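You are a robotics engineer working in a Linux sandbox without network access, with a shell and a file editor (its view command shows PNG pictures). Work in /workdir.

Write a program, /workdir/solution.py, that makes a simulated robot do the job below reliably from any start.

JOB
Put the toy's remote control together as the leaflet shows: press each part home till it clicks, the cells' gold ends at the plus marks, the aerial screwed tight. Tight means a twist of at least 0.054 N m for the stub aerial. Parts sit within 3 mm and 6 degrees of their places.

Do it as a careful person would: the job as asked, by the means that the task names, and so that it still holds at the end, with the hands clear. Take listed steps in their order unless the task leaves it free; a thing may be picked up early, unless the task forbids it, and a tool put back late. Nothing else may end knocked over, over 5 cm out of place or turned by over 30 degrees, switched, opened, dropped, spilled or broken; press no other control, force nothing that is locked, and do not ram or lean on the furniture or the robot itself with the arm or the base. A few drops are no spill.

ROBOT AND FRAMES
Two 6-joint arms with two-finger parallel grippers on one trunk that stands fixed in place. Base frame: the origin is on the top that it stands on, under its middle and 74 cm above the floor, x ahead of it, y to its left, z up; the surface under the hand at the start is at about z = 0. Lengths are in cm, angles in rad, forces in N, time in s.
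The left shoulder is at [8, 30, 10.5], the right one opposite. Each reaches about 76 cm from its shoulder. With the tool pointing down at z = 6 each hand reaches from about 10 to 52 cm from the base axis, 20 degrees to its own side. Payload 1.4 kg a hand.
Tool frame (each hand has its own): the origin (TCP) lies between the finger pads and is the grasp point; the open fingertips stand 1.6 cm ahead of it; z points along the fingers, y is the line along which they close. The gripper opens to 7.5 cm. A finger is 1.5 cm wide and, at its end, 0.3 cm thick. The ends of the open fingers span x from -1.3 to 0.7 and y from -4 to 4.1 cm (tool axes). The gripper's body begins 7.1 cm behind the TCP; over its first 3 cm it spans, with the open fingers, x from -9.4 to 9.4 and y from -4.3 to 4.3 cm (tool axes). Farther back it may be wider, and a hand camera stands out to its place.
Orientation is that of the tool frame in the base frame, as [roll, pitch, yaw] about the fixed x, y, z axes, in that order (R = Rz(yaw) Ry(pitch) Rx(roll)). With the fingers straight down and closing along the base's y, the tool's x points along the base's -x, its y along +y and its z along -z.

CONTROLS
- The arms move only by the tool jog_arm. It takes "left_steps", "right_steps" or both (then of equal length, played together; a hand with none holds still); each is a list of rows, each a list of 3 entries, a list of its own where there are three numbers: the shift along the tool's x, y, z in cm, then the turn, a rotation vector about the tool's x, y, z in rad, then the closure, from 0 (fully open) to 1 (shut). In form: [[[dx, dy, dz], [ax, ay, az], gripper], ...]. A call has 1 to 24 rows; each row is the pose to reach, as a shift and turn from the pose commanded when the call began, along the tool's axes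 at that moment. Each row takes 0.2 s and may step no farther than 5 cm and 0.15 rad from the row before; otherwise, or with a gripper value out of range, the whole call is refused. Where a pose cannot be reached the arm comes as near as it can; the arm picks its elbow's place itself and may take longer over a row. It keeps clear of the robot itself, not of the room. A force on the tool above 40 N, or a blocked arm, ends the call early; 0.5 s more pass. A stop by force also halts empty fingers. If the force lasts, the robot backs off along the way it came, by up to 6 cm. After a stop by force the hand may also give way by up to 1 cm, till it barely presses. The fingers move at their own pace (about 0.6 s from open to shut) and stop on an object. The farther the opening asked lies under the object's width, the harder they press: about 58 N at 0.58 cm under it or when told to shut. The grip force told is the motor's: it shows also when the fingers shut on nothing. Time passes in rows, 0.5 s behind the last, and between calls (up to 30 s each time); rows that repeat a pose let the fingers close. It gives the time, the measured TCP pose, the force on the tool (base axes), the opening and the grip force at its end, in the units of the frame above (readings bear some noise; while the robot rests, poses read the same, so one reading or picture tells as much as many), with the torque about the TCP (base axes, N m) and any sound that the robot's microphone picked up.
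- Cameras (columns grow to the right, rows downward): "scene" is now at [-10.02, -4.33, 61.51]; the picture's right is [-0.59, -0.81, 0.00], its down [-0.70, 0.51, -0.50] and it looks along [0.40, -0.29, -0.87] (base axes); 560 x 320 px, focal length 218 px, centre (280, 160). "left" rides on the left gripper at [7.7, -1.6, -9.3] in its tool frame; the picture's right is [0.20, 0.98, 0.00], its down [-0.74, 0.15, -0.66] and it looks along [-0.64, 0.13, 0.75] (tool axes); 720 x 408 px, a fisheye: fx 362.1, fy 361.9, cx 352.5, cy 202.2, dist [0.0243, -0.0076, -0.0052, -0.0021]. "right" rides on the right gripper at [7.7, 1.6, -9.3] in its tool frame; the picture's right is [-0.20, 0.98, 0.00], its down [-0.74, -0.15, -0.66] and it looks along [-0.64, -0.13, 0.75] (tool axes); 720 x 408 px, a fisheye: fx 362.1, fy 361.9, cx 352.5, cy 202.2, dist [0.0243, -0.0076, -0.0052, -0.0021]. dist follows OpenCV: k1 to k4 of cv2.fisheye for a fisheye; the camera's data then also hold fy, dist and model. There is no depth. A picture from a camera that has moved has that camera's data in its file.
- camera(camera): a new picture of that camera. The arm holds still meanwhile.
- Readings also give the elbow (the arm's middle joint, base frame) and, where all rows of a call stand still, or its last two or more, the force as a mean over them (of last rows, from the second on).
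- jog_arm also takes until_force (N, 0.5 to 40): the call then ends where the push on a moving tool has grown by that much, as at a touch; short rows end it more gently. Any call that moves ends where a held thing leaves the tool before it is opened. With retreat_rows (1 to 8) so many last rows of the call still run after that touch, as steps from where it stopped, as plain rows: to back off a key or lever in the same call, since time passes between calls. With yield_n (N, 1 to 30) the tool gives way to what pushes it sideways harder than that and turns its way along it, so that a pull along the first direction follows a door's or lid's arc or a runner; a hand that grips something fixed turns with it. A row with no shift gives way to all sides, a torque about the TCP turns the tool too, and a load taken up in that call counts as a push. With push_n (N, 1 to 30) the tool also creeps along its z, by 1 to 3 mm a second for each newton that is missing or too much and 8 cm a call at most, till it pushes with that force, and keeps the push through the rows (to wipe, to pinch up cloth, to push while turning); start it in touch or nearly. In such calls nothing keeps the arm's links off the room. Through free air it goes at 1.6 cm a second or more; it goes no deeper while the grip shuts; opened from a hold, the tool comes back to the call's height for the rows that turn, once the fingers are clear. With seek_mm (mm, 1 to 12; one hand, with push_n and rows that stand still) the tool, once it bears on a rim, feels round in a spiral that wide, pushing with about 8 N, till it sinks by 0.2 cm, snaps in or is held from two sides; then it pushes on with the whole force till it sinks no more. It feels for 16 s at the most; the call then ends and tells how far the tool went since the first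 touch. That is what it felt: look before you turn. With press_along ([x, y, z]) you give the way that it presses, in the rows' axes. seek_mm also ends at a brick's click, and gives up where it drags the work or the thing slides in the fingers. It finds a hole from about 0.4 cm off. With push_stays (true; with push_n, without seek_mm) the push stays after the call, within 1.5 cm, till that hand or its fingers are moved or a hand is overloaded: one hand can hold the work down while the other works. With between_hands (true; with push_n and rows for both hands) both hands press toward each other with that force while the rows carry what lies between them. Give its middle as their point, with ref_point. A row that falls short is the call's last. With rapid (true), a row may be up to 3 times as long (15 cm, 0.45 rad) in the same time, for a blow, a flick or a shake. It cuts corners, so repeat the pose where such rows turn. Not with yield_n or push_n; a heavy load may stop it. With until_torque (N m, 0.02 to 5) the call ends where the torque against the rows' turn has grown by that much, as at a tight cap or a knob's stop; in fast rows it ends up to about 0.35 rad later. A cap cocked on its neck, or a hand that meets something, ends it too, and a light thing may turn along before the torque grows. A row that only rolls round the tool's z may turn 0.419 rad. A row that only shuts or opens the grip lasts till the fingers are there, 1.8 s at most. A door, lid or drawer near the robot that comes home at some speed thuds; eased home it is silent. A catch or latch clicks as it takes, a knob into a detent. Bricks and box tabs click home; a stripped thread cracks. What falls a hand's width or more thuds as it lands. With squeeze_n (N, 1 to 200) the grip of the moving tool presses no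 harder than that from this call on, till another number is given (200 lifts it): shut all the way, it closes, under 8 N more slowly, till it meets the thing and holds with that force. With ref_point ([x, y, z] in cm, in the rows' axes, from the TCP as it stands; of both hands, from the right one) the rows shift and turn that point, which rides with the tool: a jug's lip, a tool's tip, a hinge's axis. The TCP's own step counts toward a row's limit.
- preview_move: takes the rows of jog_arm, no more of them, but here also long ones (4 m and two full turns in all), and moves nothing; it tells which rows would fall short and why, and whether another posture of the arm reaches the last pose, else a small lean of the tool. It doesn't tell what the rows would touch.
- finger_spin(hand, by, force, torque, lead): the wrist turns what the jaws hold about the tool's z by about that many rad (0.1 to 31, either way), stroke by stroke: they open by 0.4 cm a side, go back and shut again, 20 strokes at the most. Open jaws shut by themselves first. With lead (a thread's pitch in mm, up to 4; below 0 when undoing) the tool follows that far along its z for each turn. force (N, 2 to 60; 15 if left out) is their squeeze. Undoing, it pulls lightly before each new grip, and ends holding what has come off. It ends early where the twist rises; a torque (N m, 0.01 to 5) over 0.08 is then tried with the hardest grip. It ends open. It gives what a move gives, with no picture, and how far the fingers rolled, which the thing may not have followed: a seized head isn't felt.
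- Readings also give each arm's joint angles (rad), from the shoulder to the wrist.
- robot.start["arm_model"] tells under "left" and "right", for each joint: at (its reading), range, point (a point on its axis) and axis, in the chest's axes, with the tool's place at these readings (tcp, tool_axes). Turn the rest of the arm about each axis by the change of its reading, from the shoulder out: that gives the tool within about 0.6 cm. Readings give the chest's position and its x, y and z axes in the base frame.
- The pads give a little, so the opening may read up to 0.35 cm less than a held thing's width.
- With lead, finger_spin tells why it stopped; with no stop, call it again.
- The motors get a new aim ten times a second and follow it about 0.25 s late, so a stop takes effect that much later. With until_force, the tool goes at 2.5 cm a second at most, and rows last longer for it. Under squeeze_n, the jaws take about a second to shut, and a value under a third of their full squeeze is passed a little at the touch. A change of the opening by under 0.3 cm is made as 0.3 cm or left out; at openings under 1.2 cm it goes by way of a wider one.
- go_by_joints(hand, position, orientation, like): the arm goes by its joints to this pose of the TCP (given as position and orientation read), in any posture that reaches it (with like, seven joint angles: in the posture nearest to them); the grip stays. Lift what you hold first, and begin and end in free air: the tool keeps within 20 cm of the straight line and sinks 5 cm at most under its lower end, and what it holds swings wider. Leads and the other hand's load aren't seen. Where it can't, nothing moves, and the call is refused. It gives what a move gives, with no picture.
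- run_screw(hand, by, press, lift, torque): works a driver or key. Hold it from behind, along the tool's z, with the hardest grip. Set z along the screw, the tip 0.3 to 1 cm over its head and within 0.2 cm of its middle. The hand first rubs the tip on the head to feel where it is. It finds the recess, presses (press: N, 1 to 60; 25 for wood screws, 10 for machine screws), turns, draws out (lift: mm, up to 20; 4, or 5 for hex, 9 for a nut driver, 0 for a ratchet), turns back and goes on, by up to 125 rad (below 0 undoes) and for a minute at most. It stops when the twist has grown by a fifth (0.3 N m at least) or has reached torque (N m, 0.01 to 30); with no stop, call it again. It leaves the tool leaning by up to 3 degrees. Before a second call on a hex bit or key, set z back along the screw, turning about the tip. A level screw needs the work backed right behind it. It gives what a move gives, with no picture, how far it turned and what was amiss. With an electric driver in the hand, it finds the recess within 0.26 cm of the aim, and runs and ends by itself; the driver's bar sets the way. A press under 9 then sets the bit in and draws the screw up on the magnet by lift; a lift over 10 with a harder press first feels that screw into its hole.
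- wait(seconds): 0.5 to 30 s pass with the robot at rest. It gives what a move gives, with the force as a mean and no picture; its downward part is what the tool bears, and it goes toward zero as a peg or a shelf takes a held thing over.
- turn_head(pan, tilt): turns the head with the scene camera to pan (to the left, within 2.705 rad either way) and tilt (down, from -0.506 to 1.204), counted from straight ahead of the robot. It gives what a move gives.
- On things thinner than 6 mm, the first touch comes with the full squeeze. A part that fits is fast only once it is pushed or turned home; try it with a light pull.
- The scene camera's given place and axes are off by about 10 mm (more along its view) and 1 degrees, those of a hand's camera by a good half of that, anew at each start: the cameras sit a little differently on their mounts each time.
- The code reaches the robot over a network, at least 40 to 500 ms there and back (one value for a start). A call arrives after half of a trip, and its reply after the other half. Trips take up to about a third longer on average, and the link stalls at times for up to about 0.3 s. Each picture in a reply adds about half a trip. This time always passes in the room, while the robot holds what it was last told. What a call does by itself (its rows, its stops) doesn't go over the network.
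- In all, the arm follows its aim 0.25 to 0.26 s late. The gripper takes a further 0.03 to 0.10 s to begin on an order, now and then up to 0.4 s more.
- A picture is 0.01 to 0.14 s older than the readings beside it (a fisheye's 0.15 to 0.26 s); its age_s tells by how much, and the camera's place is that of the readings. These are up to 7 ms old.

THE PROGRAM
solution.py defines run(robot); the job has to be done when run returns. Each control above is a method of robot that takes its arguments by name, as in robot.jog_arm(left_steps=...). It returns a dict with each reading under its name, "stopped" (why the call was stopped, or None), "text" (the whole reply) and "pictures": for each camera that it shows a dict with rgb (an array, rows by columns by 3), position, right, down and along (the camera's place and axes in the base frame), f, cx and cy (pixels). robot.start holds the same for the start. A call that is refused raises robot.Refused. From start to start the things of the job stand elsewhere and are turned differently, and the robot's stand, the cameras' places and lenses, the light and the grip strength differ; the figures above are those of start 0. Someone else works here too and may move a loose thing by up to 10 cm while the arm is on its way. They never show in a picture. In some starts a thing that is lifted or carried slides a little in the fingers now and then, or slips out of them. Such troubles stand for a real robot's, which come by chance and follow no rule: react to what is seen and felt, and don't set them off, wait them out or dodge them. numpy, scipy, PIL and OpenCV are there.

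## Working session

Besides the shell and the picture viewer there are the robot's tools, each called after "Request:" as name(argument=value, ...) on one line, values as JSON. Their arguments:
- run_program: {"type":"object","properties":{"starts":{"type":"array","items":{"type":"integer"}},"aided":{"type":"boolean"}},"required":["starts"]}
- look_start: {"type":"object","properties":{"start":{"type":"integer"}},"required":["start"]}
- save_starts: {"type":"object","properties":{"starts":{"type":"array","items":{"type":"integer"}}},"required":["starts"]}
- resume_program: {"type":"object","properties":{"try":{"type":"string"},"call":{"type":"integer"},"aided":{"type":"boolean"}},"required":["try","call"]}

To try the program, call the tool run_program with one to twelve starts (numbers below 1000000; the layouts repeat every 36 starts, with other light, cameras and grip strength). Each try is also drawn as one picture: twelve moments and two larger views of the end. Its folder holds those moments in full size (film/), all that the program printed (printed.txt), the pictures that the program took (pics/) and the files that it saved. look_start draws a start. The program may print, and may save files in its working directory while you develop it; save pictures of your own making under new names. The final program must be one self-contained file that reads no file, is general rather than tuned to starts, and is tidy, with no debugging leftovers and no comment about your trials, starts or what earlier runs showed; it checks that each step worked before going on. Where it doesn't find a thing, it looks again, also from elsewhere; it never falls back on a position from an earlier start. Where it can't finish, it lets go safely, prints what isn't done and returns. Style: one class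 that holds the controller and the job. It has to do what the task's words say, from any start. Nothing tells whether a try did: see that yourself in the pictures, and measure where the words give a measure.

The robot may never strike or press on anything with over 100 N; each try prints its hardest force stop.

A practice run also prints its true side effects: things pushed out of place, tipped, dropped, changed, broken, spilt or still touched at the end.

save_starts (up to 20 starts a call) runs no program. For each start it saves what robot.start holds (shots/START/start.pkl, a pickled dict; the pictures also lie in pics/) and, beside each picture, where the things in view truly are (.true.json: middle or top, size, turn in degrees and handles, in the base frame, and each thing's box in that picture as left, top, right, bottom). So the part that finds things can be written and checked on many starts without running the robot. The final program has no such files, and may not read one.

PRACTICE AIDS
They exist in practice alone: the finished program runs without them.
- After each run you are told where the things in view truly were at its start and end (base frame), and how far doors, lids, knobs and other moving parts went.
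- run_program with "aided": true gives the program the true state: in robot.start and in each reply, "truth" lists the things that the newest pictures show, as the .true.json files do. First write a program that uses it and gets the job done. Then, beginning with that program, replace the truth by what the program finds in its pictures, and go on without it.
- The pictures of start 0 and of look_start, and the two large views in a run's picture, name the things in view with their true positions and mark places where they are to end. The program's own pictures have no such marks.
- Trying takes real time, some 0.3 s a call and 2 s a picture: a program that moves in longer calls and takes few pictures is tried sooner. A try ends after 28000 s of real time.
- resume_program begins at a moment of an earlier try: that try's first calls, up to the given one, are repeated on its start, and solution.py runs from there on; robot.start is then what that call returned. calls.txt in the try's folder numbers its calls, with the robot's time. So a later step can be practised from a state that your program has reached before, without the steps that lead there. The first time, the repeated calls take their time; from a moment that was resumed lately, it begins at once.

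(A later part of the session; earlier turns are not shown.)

```bash
cd /workdir; wc -l src/*.py; cat mk.sh; cat dev/devcls.py | head -120
```

```text
   221 src/a_geom.py
   196 src/b_parts.py
   236 src/c_vision.py
   176 src/d_arm.py
   222 src/e_motion.py
   228 src/f_look.py
   104 src/g_plan.py
   339 src/h_handle.py
   119 src/i_find.py
   222 src/j_job.py
  2063 total
#!/bin/sh
cd /workdir; cat src/[a-y]_*.py dev/devcls.py "$1" > solution.py; shift
[ -n "$1" ] && python -c "import base64,zlib,sys;print('\nSTATE =',[base64.b64encode(zlib.compress(open(f,'rb').read())) for f in sys.argv[1:]])" "$@" >> solution.py
python -c "import ast;ast.parse(open('solution.py').read())"


import pickle, time, traceback, os
np.set_printoptions(suppress=True, linewidth=200, precision=2)
TN = {'remote control case': 'case', 'parts rest': 'rest', 'circuit board': 'board', 'lever switch': 'lying switch', 'horn button': 'button', 'radio module': 'module',
      'face cover': 'face cover', 'lever knob': 'knob', 'stub aerial': 'aerial', 'battery cell': 'cell', 'battery cover': 'battery cover'}
LOG = open('log.txt', 'w')
def log(*a):
    print(*a, file=LOG); LOG.flush()
def fmt(T): return np.r_[T[:3, 3], np.degrees(Rotation.from_matrix(T[:3, :3]).as_euler('xyz'))].round(2).tolist()
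def tw(o): return f'{o[:3].round(2).tolist()} {np.degrees(o[3:]).round(1).tolist()}'
def freeze(d):
    idx = lambda x, L: None if x is None else [t is x for t in L].index(True)
    ts = [Rec(**dict(vars(t), kind=None, place=idx(t.place, PLACES))) for t in d.things]
    arms = {h: Rec(**dict(vars(a), held=idx(a.held, d.things))) for h, a in d.arms.items()}
    st = {k: v for k, v in vars(d).items() if k not in ('robot', 'things', 'case', 'rest', 'arms', 'picture', 'reading', 'shots', 'dropped')}
    st.update(things=ts, arms=arms, busy=d.busy.hand, reading={k: v for k, v in d.reading.items() if k not in ('pictures', 'arm_model')})
    return st
def thaw(d, st):
    vars(d).update(st)
    for t in d.things: t.kind = KINDS[t.name]; t.place = None if t.place is None else PLACES[t.place]
    for a in d.arms.values(): a.held = None if a.held is None else d.things[a.held]
    d.case, d.rest = d.things[:2]; d.busy = d.arms[vars(d).get('busy', 'right')]; vars(d).setdefault('shunned', []); vars(d).setdefault('thread', None)
    for t in d.things: vars(t).setdefault('trust', 1.2 * vars(t).get('seen', 1))
    return d
class Dev(Assembler):
    calls = 0; dropped = None; truth = []; pressing = False; pressed = -9; step = 0; skipping = 0; stop_after = 99
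    def call(self, control, **a):
        try: r = super().call(control, **a)
        finally: self.calls += 1
        if control == 'camera':
            self.picture = r['pictures'][a['camera']]; self.truth = r.get('truth', [])
            if self.dropped is not None:
                c = [t for t in self.truth if TN.get(t['name'], '#').endswith(self.dropped.name) and np.linalg.norm(self.dropped.pose[:2, 3] - t['centre'][:2]) < 12]
                if c: log('   LANDED', [(t['centre'], t['foot_top_z'], t['yaw'], t['tilt']) for t in c]); self.dropped = None
        else:
            extra = [l for l in r['text'].split('\n') if not l.startswith(('t:', 'stops so far', 'left_', 'right_', 'chest', 'head', 'left joints', 'right joints'))]
            if extra or r['stopped']: log('   !!', f'c{self.calls}', r['stopped'], extra)
        return r
    def grip(self, arm, force):
        super().grip(arm, force); r = self.reading; self.gripped = r['t']; log('   grip', f'c{self.calls}', self.opening(arm), r[arm.hand + '_gripper_force'], r[arm.hand + '_ft_force']); return r
    def snap(self, arm):
        shot = super().snap(arm); shot.n = self.calls
        pickle.dump(dict(picture=dict(self.picture, rgb=None), hand=arm.hand,  state=freeze(self)), open(f'snap{self.calls:03d}.pkl', 'wb'))
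        return shot
    def terr(self, thing):
        c = [t for t in self.truth if TN.get(t['name'], '#').endswith(thing.name)]
        if not c: return ''
        mid = carry(thing.pose, (thing.kind.high + thing.kind.low) / 2)
        t = min(c, key=lambda t: np.linalg.norm(mid[:2] - t['centre'][:2])); e = mid[:2] - t['centre'][:2]
        return f'e{np.linalg.norm(e):.1f}' + (' WRONG' if np.linalg.norm(e) > 3 and thing.name not in LARGE or np.linalg.norm(e) > 5 else '')
    def locate(self, shot, thing, *a, **k):
        t0 = time.process_time(); r = super().locate(shot, thing, *a, **k)
        if r is not None or thing.pose is not None:
            log(f' loc {shot.n} {shot.arm.hand[0]} {thing.name}', None if r is None else f'q{r.quality:.2f} s{r.score:.2f} n{r.count} {fmt(thing.pose)} {self.terr(thing)}', f'{time.process_time() - t0:.1f}s')
        if r is not None: pickle.dump((thing.name, [t.name for t in self.things if t.fast] if thing is self.case else None, r.pose), open(f'fit{shot.n:03d}.pkl', 'ab'))
        return r
    def measure_held(self, shot, *a, **k):
        r = super().measure_held(shot, *a, **k); p = shot.arm.held
        log(f' held {shot.n} {p.name} {a} q{r.quality:.2f} s{r.score:.2f} n{r.count} d', tw(np.kron(np.eye(2), p.in_tool[:3, :3]) @ offset(p.in_tool, shot.arm.mount @ r.pose)), 'open', self.opening(shot.arm))
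        pickle.dump((p.name, None, r.pose), open(f'fit{shot.n:03d}.pkl', 'ab'))
        return r
    def check_seat(self, shot, part, *a):
        r = super().check_seat(shot, part, *a); pickle.dump((part.name, None, r.pose), open(f'fit{shot.n:03d}.pkl', 'ab')); return r
    def truth_rel(self, name):
        c = [t for t in self.truth if t['name'] == 'remote control case']
        if not c: return None
        C = inverse(flat(*c[0]['centre'][:2], 0, np.radians(c[0]['yaw'])))
        out = [(carry(C, t['centre']).round(2).tolist(), t['foot_top_z'], round(float(wrap(t['yaw'] - c[0]['yaw'], 360))), t['tilt']) for t in self.truth if TN.get(t['name'], '').endswith(name)]
        return [o for o in out if np.linalg.norm(o[0][:2]) < 8]
    def get(self, name, k=0): return [t for t in self.things if t.name == name][k]
    def trace(self, what, value):
        log('  ', what, f'c{self.calls}', tw(value) if isinstance(value, np.ndarray) and value.shape == (6,) else str(value).replace('np.float64', '').replace('array', ''))
        if what == 'TROUBLE' and 'slipped' in str(value):
            arm = [a for a in self.arms.values() if a.held][0]; self.dropped = arm.held; log('   SLIP', arm.held.name, fmt(self.tool(arm) @ arm.held.in_tool), 'since grip', round(self.reading['t'] - self.gripped, 1))
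        if what == 'TROUBLE':
            log('      at', ' < '.join(f'{f.name}:{f.lineno}' for f in traceback.extract_tb(value.__traceback__)[::-1] if f.name not in ('attempt',)))
    def calibrate_camera(self, arm, picture):
        r = super().calibrate_camera(arm, picture); log('cam', arm.hand, r); return r
    def tune(self, arm):
        super().tune(arm); log('   bias', f'c{self.calls}', np.degrees(arm.bias).round(1), np.degrees(np.sqrt(np.diag(arm.spread))).round(2))
    def state(self, arm, tag):
        r = self.reading; h = arm.hand
        rel = inverse(self.case.pose) @ self.tool(arm) @ arm.held.in_tool if arm.held else inverse(self.case.pose) @ self.tool(arm) @ pose((0, 0, TIP))
        log('  ', tag, f'c{self.calls}', *np.round(fmt(rel), 2), 'F', *r[h + '_ft_force'], 'o', r[h + '_opening'])
    def compare(self, arm, seat, *a):
        m = super().compare(arm, seat, *a)
        if self.pressed == self.calls - 1: self.state(arm, 'TAP'); log('      truth', self.truth_rel(arm.held.name))
        return m
    def regrip(self, arm):
        super().regrip(arm); log('   regrip', self.truth_rel('aerial'), fmt(self.case.pose))
    def checkpoint(self):
        pickle.dump(freeze(self), open(f'state{self.calls}.pkl', 'wb'))
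    def touch(self, arm, *a, **k):
        r = super().touch(arm, *a, **k); self.pressed = self.calls; self.state(arm, f'touch'); return r
    def press(self, arm, *a, **k):
        self.pressing = True
        try: return super().press(arm, *a, **k)
        finally: self.pressing = False; self.pressed = self.calls
    def jog(self, arm, *a, **k):
        r = super().jog(arm, *a, **k)
        if self.pressing: self.state(arm, 'press')
        return r
    def attempt(self, step, *a):
        if self.skipping: self.skipping -= 1; return
        if self.step > self.stop_after: return
        self.checkpoint(); c, t0 = self.calls, time.process_time(); name = a[0].name if a and isinstance(a[0], Rec) else step.__name__
        log('STEP', self.step, name, 'CHECKPOINT', self.calls)
        super().attempt(step, *a); self.step += 1
        log('DONE', name, f'calls {self.calls - c} cpu {time.process_time() - t0:.0f} t {self.reading["t"]:.0f}', self.truth_rel(name) if a and isinstance(a[0], Rec) else '')
STATE = None
def make(robot):
    if STATE is None: return Dev(robot)
    import base64, zlib
    key = lambda s: sum(np.abs(np.subtract(s['reading'][h + '_position'], robot.start[h + '_position'])).sum() for h in HANDS) if 'left_position' in robot.start else abs(s['reading']['t'] - robot.start.get('t', 0))
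    d = thaw(Dev.__new__(Dev), min([pickle.loads(zlib.decompress(base64.b64decode(s))) for s in STATE], key=key)); d.robot = robot; d.skipping = d.step
    return d
def run(robot, stop_after=99):
    d = make(robot); d.stop_after = stop_after
    try: d.work()
```

```bash
cd /workdir; cat src/a_geom.py src/b_parts.py
```

```text
"""Assembles the toy's remote control with two arms and their cameras.

Lengths are in cm and angles in rad. Poses are 4 x 4 matrices. Every part has a
solid model whose edges are fitted to the hand cameras' pictures; the part in the
fingers is steered to its seat by what one picture shows of both.
"""
from types import SimpleNamespace as Rec

import cv2
import numpy as np
from scipy.ndimage import distance_transform_edt
from scipy.sparse.csgraph import dijkstra
from scipy.spatial import ConvexHull
from scipy.spatial.transform import Rotation

PI = np.pi
EX, EY, EZ = np.eye(3)
DOWN = np.diag([-1.0, 1.0, -1.0])


# ---------------------------------------------------------------- rigid motions

def unit(v):
    v = np.asarray(v, float)
    return v / (np.linalg.norm(v, axis=-1, keepdims=True) + 1e-12)


def wrap(angle, period=2 * PI):
    return (angle + period / 2) % period - period / 2


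def rotation(vector):
    return cv2.Rodrigues(np.asarray(vector, float))[0]


def rotvec(matrix):
    return Rotation.from_matrix(matrix).as_rotvec()


def pose(position=(0, 0, 0), turn=None):
    T = np.eye(4)
    T[:3, 3] = position
    if turn is not None:
        T[:3, :3] = turn if np.ndim(turn) == 2 else rotation(turn)
    return T


def flat(x, y, z=0.0, yaw=0.0):
    return pose((x, y, z), yaw * EZ)


def inverse(T):
    return pose(-T[:3, :3].T @ T[:3, 3], T[:3, :3].T)


def carry(T, points):
    return np.asarray(points, float) @ T[:3, :3].T + T[:3, 3]


def nudge(T, twist):
    """T shifted and turned along its own axes."""
    return T @ pose(twist[:3], twist[3:])


def offset(A, B):
    """The twist that nudges A onto B."""
    D = inverse(A) @ B
    return np.r_[D[:3, 3], rotvec(D[:3, :3])]


def yaw_of(T):
    return np.arctan2(T[1, 0], T[0, 0])


def shifted(T, shift):
    return pose(shift) @ T


def withdrawn(tools, distance, back=False):
    """Tool poses lifted by that much, or drawn back along the fingers."""
    return tools @ pose(-distance * EZ) if back else shifted(tools, distance * EZ)


def outline(T, half):
    """The corners of a rectangle about T, seen from above."""
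    corners = np.array([[1, 1, 0], [-1, 1, 0], [-1, -1, 0], [1, -1, 0]]) * [half[0], half[1], 0]
    return carry(T, corners)[:, :2]


# ---------------------------------------------------------------- solid models

def loft(low, high, tag, curved=False):
    """The convex solid between two polygons that have as many corners."""
    low, high = np.asarray(low, float), np.asarray(high, float)
    corners = np.vstack([low, high])
    centre = corners.mean(0)
    low_next, high_next = np.roll(low, -1, 0), np.roll(high, -1, 0)
    caps = [np.cross(ring, np.roll(ring, -1, 0)).sum(0) for ring in (low, high)]
    normals = unit(np.vstack([np.cross(high_next - low, high - low_next)] + caps))
    anchors = np.vstack([(low + high + low_next + high_next) / 4, low.mean(0), high.mean(0)])
    normals *= np.sign(((anchors - centre) * normals).sum(1))[:, None]
    return Rec(low=low, high=high, low_next=low_next, high_next=high_next, tag=tag, curved=curved,
               normals=normals, reach=(normals * anchors).sum(1), centre=centre,
               radius=np.linalg.norm(corners - centre, axis=1).max())


def prism(polygon, z0, z1, tag):
    return loft([(x, y, z0) for x, y in polygon], [(x, y, z1) for x, y in polygon], tag)


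def block(x, y, length, width, z0, z1, tag):
    return prism(outline(flat(x, y), (length / 2, width / 2)), z0, z1, tag)


def rod(x, y, radius, z0, z1, tag, top=None):
    count = 32 if radius > 0.4 else 14
    angles = np.arange(count) * 2 * PI / count
    ring = np.c_[np.cos(angles), np.sin(angles), np.zeros(count)] * (1 + (PI / count) ** 2 / 3)
    return loft(ring * radius + (x, y, z0), ring * (top or radius) + (x, y, z1), tag, True)


def moved(T, solids):
    return [loft(carry(T, s.low), carry(T, s.high), s.tag, s.curved) for s in solids]


def cast(scene, rays):
    """Depth, surface tag, normal and body number at the first hit of each camera ray."""
    depth = np.full(len(rays), np.inf)
    tags = np.full(len(rays), TABLE)
    normals = np.zeros((len(rays), 3))
    bodies = np.full(len(rays), -1)
    for number, (solids, T) in enumerate(scene):
        eye = inverse(T)[:3, 3]
        local = rays @ T[:3, :3]
        for s in solids:
            towards = s.centre - eye
            near = np.flatnonzero(local @ towards > np.sqrt(max(towards @ towards - s.radius ** 2, 0)))
            if not len(near):
                continue
            slope = local[near] @ s.normals.T
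            t = (s.reach - s.normals @ eye) / np.where(slope == 0, 1e-12, slope)
            entering = np.where(slope < 0, t, -np.inf)
            t_in = entering.max(1)
            hit = (t_in < np.where(slope >= 0, t, np.inf).min(1)) & (t_in > 0) & (t_in < depth[near] - 1e-4)
            near = near[hit]
            depth[near], tags[near], bodies[near] = t_in[hit], s.tag, number
            normals[near] = s.normals[entering[hit].argmax(1)] @ T[:3, :3].T
    return depth, tags, normals, bodies


def edge_points(solids, eye, spacing):
    """Points, with their directions, on the edges of the solids that face the eye."""
    starts, ends = [], []
    for s in solids:
        front = s.normals @ eye > s.reach
        side, before = front[:-2], np.roll(front[:-2], 1)
        upright = side ^ before if s.curved else side | before
        for a, b, keep in ((s.low, s.low_next, side | front[-2]), (s.high, s.high_next, side | front[-1]),
                           (s.low, s.high, upright)):
            starts.append(a[keep])
            ends.append(b[keep])
    starts, spans = np.vstack(starts), np.vstack(ends) - np.vstack(starts)
    lengths = np.linalg.norm(spans, axis=1)
    total = np.r_[0, np.cumsum(lengths)]
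    along = np.arange(spacing / 2, total[-1], spacing)
    edge = np.searchsorted(total, along, side="right") - 1
    share = (along - total[edge]) / lengths[edge]
    return starts[edge] + share[:, None] * spans[edge], unit(spans[edge])


# ---------------------------------------------------------------- cameras

def project(lens, points):
    """Pixels of points given in the camera's frame."""
    radius = np.hypot(points[..., 0], points[..., 1]) + 1e-12
    if lens.dist is None:
        scale = 1 / np.maximum(points[..., 2], 1e-3)
    else:
        angle = np.arctan2(radius, points[..., 2])
        scale = angle * np.polyval(np.r_[lens.dist[::-1], 1], np.minimum(angle, 1.25) ** 2) / radius
    return points[..., :2] * scale[..., None] * lens.focal + lens.centre


def rays_of(lens, pixels):
    xy = (np.asarray(pixels, float) - lens.centre) / lens.focal
    if lens.dist is None:
        return unit(np.concatenate([xy, np.ones_like(xy[..., :1])], -1))
    radius = np.linalg.norm(xy, axis=-1, keepdims=True)
    angle = radius
    for _ in range(6):
        angle = radius / np.polyval(np.r_[lens.dist[::-1], 1], np.minimum(angle, 1.25) ** 2)
    return np.concatenate([unit(xy) * np.sin(angle), np.cos(angle)], -1)


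def on_plane(lens, camera, pixels, height=0.0):
    """Where the rays through the pixels meet a level plane."""
    rays = rays_of(lens, pixels) @ camera[:3, :3].T
    return camera[:3, 3] + rays * ((height - camera[2, 3]) / np.minimum(rays[..., 2:], -1e-3))


def in_frame(lens, pixels, margin=2):
    return ((pixels >= margin) & (pixels <= lens.size - 1 - margin)).all(-1)


def lens_of(picture):
    dist = np.array(picture["dist"], float) if picture.get("dist") is not None else None
    return Rec(focal=np.array([picture["f"], picture.get("fy") or picture["f"]], float), dist=dist,
               centre=np.array([picture["cx"], picture["cy"]], float), size=np.array(picture["rgb"].shape[1::-1]))


def camera_of(picture):
    axes = np.array([picture["right"], picture["down"], picture["along"]], float).T
    return pose(picture["position"], Rotation.from_matrix(axes).as_matrix())


def sample(image, pixels):
    pixels = np.asarray(pixels, np.float32)
    grid = pixels.reshape(-1, pixels.shape[-2], 2)
    found = cv2.remap(image, grid, None, cv2.INTER_LINEAR, borderMode=cv2.BORDER_REPLICATE)
    return found.reshape(pixels.shape[:-1] + image.shape[2:])



# ---------------------------------------------------------------- the parts

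TABLE, NAVY, PALE, DARK, RED, ORANGE, SKY, GREEN, GOLD, STEEL = range(10)

# Each colour against the table's: brightness, red over green, blue over green (as logs), spread of the hue.
TONES = [(TABLE, 0.05, 0.0, 0.0, 0.05), (TABLE, -0.3, 0.0, 0.0, 0.05), (TABLE, -0.65, -0.03, -0.02, 0.05),
         (NAVY, -0.6, 0.1, 0.54, 0.1), (NAVY, -1.0, -0.02, 0.48, 0.11), (NAVY, -1.55, -0.03, 0.62, 0.15),
         (PALE, 0.4, 0.33, 0.12, 0.07), (PALE, 0.0, 0.29, 0.1, 0.07), (PALE, -0.3, 0.26, 0.08, 0.06),
         (DARK, -0.85, 0.3, 0.13, 0.08), (DARK, -1.3, 0.17, 0.07, 0.1), (DARK, -1.9, 0.3, 0.0, 0.16),
         (RED, -0.55, 1.45, 0.0, 0.2), (RED, -0.9, 1.2, 0.02, 0.18),
         (ORANGE, -0.2, 0.96, -0.59, 0.15), (ORANGE, -0.8, 0.79, -0.46, 0.15), (ORANGE, -1.3, 0.8, -0.4, 0.15),
         (SKY, -0.13, -0.45, 0.49, 0.14), (SKY, -0.7, -0.6, 0.42, 0.14),
         (GREEN, -0.62, -0.6, -0.33, 0.1), (GREEN, -1.1, -0.62, -0.32, 0.1),
         (GREEN, -0.62, -0.27, -0.17, 0.07), (GREEN, -1.0, -0.33, -0.2, 0.07),
         (GOLD, -0.25, 0.47, -0.9, 0.2), (GOLD, -0.7, 0.25, -0.8, 0.2), (GOLD, 0.2, 0.45, -0.5, 0.12)]

BOARD_ROW, CELL_ROW, STUD = 1.15, -1.905, 6.86
RIM, CELL_RADIUS, REST_TOP = 1.15, 0.69, 0.6
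TIP, TIP_X, GIVE = 1.6, 0.16, 0.027
LYING = pose((0, 1.35, 1.0), PI / 2 * EX)


def disc(x, y, radius, z, tag=DARK):
    return rod(x, y, radius, z, z + 0.005, tag)


def case_solids():
    solids = [block(0, 0, 14.9, 6.1, 0, 0.25, NAVY), block(0, -0.74, 14, 0.24, 0, RIM, NAVY),
              rod(0, BOARD_ROW, 0.29, 0.25, 1.17, NAVY), rod(STUD, BOARD_ROW, 0.19, RIM, 3.38, PALE),
              rod(-STUD, BOARD_ROW, 0.2, RIM, 1.62, NAVY)]
    for side in (1, -1):
        solids += [block(side * 6.865, 0, 1.27, 6.2, 0, RIM, NAVY), block(0, side * 2.982, 12.46, 0.236, 0, RIM, NAVY),
                   rod(side * 5.62, BOARD_ROW, 0.4, 0.25, 1.17, NAVY), rod(side * 5.62, BOARD_ROW, 0.18, 1.17, 1.7, NAVY),
                   rod(side * STUD, CELL_ROW, 0.2, RIM, 1.62, NAVY),
                   block(side * 2.81, CELL_ROW, 3.04, 1.24, 0.25, 0.26, PALE)]
        for x in (1.0, 4.62):
            solids.append(block(side * x, CELL_ROW, 0.42, 2.0, 0.25, 0.63, NAVY))
            solids += [block(side * x, CELL_ROW + y, 0.42, 0.25, 0.25, RIM, NAVY) for y in (0.875, -0.875)]
    for x in (-5.61, 0, 5.61):
        tab = block(x, CELL_ROW, 0.54, 1.0, 0.25, 1.58, NAVY)
        solids += [tab, loft(tab.high, block(x, CELL_ROW, 0.08, 1.0, 0, 1.74, PALE).high, PALE)]
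    return solids


def board_solids():
    """The sides of the can and of the pins mirror the board, so only their tops show pale."""
    solids = [block(0, 0, 12.2, 2.9, 0, 0.16, GREEN), block(1.9, 0, 1.62, 1.79, 0.16, 1.07, GREEN),
              block(1.9, 0, 1.62, 1.79, 1.07, 1.08, PALE), rod(0, 0, 0.2, 0.16, 0.63, DARK)]
    for side in (1, -1):
        pins = [(-1.9, side * 0.7)] + [(side * 4.1 + x, y) for x in (0.5, -0.5) for y in (0.5, -0.5)]
        solids += [disc(side * 5.6, 0, 0.19, 0.16)] + [disc(x, y, 0.125, 0.7, PALE) for x, y in pins]
    return solids


def switch_solids(upper_face):
    """Bare metal looks pale or dark as the light falls; only a face that is turned up is always pale."""
    return [upper_face, block(0, 0, 2, 2, 0, 0.9, STEEL), rod(0, 0, 0.51, 0.9, 1.21, DARK, 0.23),
            rod(0, 0, 0.2, 1.21, 2.66, STEEL)]


def face_solids():
    solids = [block(0, 0, 15, 3.8, 0, 1.44, ORANGE), disc(6.83, 0, 0.27, 1.44)]
    solids += [disc(x, 0, 0.62, 1.44) for x in (-4.1, 0, 4.1)]
    for side in (1, -1):
        arrow = side * np.array([(1.51, 0), (1.02, 0.26), (1.02, -0.26)])
        solids += [prism(arrow + (4.1, 0), 1.44, 1.445, DARK), prism(arrow[:, ::-1] - (4.1, 0), 1.44, 1.445, DARK)]
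    return solids


def aerial_solids():
    return [rod(0, 0, 0.666, 0, 1.34, DARK), rod(0, 0, 0.666, 1.34, 1.89, DARK, 0.35), rod(0, 0, 0.317, 1.89, 6.48, DARK, 0.228),
            rod(0, 0, 0.224, 6.48, 6.58, RED, 0.324), rod(0, 0, 0.324, 6.58, 6.95, RED), rod(0, 0, 0.324, 6.95, 7.2, RED, 0.18)]


def cell_solids():
    return moved(pose(turn=PI / 2 * EY), [rod(0, 0, 0.68, -2.5, 0.86, GREEN), rod(0, 0, 0.695, 0.86, 2.5, GOLD)])


def finger_solids(opening):
    """Both fingers in the tool's frame; each ring is z, the far x, the inner y and the outer y."""
    rings = [(1.44, -0.4, -0.02, 0.275), (-1.21, -2.87, 0.08, 0.74), (-6.16, -6.7, 0.39, 2.8)]
    solids = []
    for side in (1, -1):
        loops = [[(x, side * (opening / 2 + y), z) for x, y in ((0.72, inner), (0.72, outer), (far, outer), (far, inner))]
                 for z, far, inner, outer in rings]
        solids += [loft(a, b, DARK) for a, b in zip(loops, loops[1:])]
    return solids


def kind(solids, colours, period=2 * PI, stand=0.0):
    """A kind of part; period is the turn about its z after which it looks the same (0: any), stand its z on the table."""
    corners = np.vstack([np.vstack([s.low, s.high]) for s in solids])
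    low, high = corners.min(0), corners.max(0)
    return Rec(solids=solids, colours=colours, period=period, stand=stand, low=low, high=high, middle=(low + high) / 2,
               lift=max(4.5, high[2] + 1))


KINDS = {
    "case": kind(case_solids(), [NAVY, ORANGE]),
    "rest": kind([block(0, 0, 16, 12.4, REST_TOP - 0.02, REST_TOP, PALE)], [PALE], PI),
    "board": kind(board_solids(), [GREEN]),
    "switch": kind(switch_solids(block(0, 0, 2, 2, 0.9, 0.902, PALE)), [PALE], PI / 2),
    "lying switch": kind(moved(LYING, switch_solids(block(0, 1.001, 2, 0.002, 0, 0.9, PALE))), [PALE]),
    "button": kind([rod(0, 0, 0.815, 0, 0.54, RED), rod(0, 0, 0.58, 0.54, 1.58, RED),
                    rod(0, 0, 0.58, 1.58, 1.8, RED, 0.46)], [RED], 0),
    "module": kind([block(0, 0, 1.3, 2.6, 0, 0.87, SKY)], [SKY], PI),
    "face cover": kind(face_solids(), [ORANGE]),
    "knob": kind([rod(0, 0, 0.75, 0, 0.97, DARK), rod(0, 0, 0.75, 0.97, 1.17, STEEL, 0.61)], [DARK], 0),
    "aerial": kind(aerial_solids(), [DARK], 0),
    "cell": kind(cell_solids(), [GREEN, GOLD], stand=CELL_RADIUS),
    "battery cover": kind([block(0, 0, 15, 2.35, 0, 1.19, NAVY)], [NAVY], PI),
}
KINDS["case"].high[2] = 1.75
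SURE = 1.05
LARGE = ["case", "rest", "face cover", "battery cover"]
SMALL = ["board", "aerial", "module", "button"] + 2 * ["cell", "lying switch", "knob"]


def new_thing(name):
    """A thing with its pose in the base frame, in_tool while a hand holds it and seated once it is put in the case.

    It is fast when it is known to sit home. Sightings of one group show it lying at one and the same spot, and
    trust rates the best of these.
    """
    return Rec(name=name, kind=KINDS[name], pose=None, trust=0.0, group=None, holder=None, in_tool=None, anchor=None,
               place=None, seated=None, fast=False)


def grasp(x, tip, yaw, pitch=0.0):
    """The tool in a part's frame, with its fingertips at that x and height; at yaw 0 it closes along the part's y."""
    turn = rotation(yaw * EZ) @ rotation(pitch * EY) @ DOWN
    return pose((x, 0, tip + 0.45 * abs(np.sin(pitch))), turn) @ pose((-0.05, 0, -TIP))


def poke(yaw, pitch):
    """The tool with the lowest part of its fingertips at the origin."""
    return pose(turn=rotation(yaw * EZ) @ rotation(pitch * EY) @ DOWN) @ pose((0.5 * np.sign(pitch) - TIP_X, 0, -TIP))


def grasps(width, spots, tip, yaws=(0, PI), pitches=(0, -0.2, 0.2, -0.4, 0.4, -0.6, 0.6), ground=0.0, spare=1.6):
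    """Ways to hold a part; spots are x and cost, ground is the height of what lies under the open fingertips."""
    return [Rec(tool=grasp(x, tip, yaw, pitch), width=width, cost=cost + 3 * abs(pitch), ground=ground, spare=spare, feels=True)
            for x, cost in spots for yaw in yaws for pitch in pitches]


def slanted(hold, slant, opening):
    """A hold leant sideways, so that one fingertip stands that much higher than the other."""
    tips = pose(carry(hold.tool, (0.05, 0, TIP)))
    lift = max(0, hold.ground + 0.05 + 0.6 * abs(slant) - tips[2, 3])
    return shifted(tips @ pose(turn=slant / opening * np.cross(EZ, hold.tool[:3, 1])) @ inverse(tips) @ hold.tool, lift * EZ)


ROUND = np.arange(12) * PI / 6
GRASPS = {
    "case": grasps(6.2, [(0, 0), (2.5, 0.5), (-2.5, 0.5)], 0.3),
    "board": grasps(1.79, [(1.9, 0)], 0.4, ground=0.16, spare=0.75),
    "switch": grasps(2.0, [(0, 0)], 0.28, ROUND[::3]),
    "lying switch": [Rec(tool=flat(0, 0.85, 0, -PI / 2) @ grasp(0, 0.4, yaw, lean * np.cos(yaw)), width=2.0,
                         cost=abs(lean - 0.6) / 2, ground=0.0, spare=1.6, feels=False)
                     for yaw in (0, PI) for lean in (0.6, 0.5, 0.4, 0.2, 0, -0.2, -0.4, -0.6)],
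    "button": grasps(1.16, [(0, 0)], 0.9, ROUND),
    "module": grasps(2.6, [(0, 0)], 0.28),
    "face cover": grasps(3.8, [(0, 0)], 0.7),
    "knob": grasps(1.5, [(0, 0)], 0.3, ROUND),
    "aerial": grasps(1.36, [(0, 0)], 0.5, ROUND, (0,)),
    "cell": grasps(1.38, [(0, 0)], -0.2, ground=-CELL_RADIUS),
    "battery cover": grasps(2.35, [(-3, 0)], 0.8, (0,)) + grasps(2.35, [(3, 0)], 0.8, (PI,)),
}


PUSHES = (8, 12, 17, 22, 27, 31)
GRIP, THREAD, TIGHT = 55, 8 * PI, 0.054


def place(name, x, y, z, rim, entered, spot=None, gap=0.0, pushes=PUSHES, free=False, tilt=0.0):
    """A part's place in the case.

    Beside its pins it comes to rest rim above it; below entered it is on them. It takes the pushes while it is held.
    Once it is let go, fingertips that are gap apart press it at spot. Unless it is free, the fingers close across the
    case, leaning by tilt.
    """
    return Rec(name=name, pose=flat(x, y, z), rim=rim, entered=entered, pushes=pushes, free=free, tilt=tilt, gap=gap,
               spot=None if spot is None else np.add((x, y, z), spot))


PLACES = [place("board", 0, BOARD_ROW, 1.2, 0.57, 0.35, (1.9, 0, 1.08)),
          *[place("switch", x, BOARD_ROW, 1.36, 0.54, 0.33, (0, 0, 0.9), 1.3) for x in (4.1, -4.1)],
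          place("button", 0, BOARD_ROW, 1.36, 0.5, 0.25, pushes=(8,)),
          place("module", -1.9, BOARD_ROW, 1.36, 0.54, 0.33, (0, 0, 0.87), 1.3),
          place("face cover", 0, 1.18, 1.2, 2.2, 0.35, (-1.7, 0, 1.44), 1.3),
          *[place("knob", x, BOARD_ROW, 3.26, 0.8, 0.45, (0, 0, 1.17), free=True) for x in (4.1, -4.1)],
          place("aerial", STUD, BOARD_ROW, 3.0, 0.4, 0.2, pushes=(8,), free=True),
          *[place("cell", x, CELL_ROW, 1.36, 1.0, 0.78, (0, 0, 0.6), 0.7, (), tilt=0.15) for x in (2.81, -2.81)],
          place("battery cover", 0, -1.92, 1.2, 0.7, None, (0, 0, 1.19), pushes=())]
```

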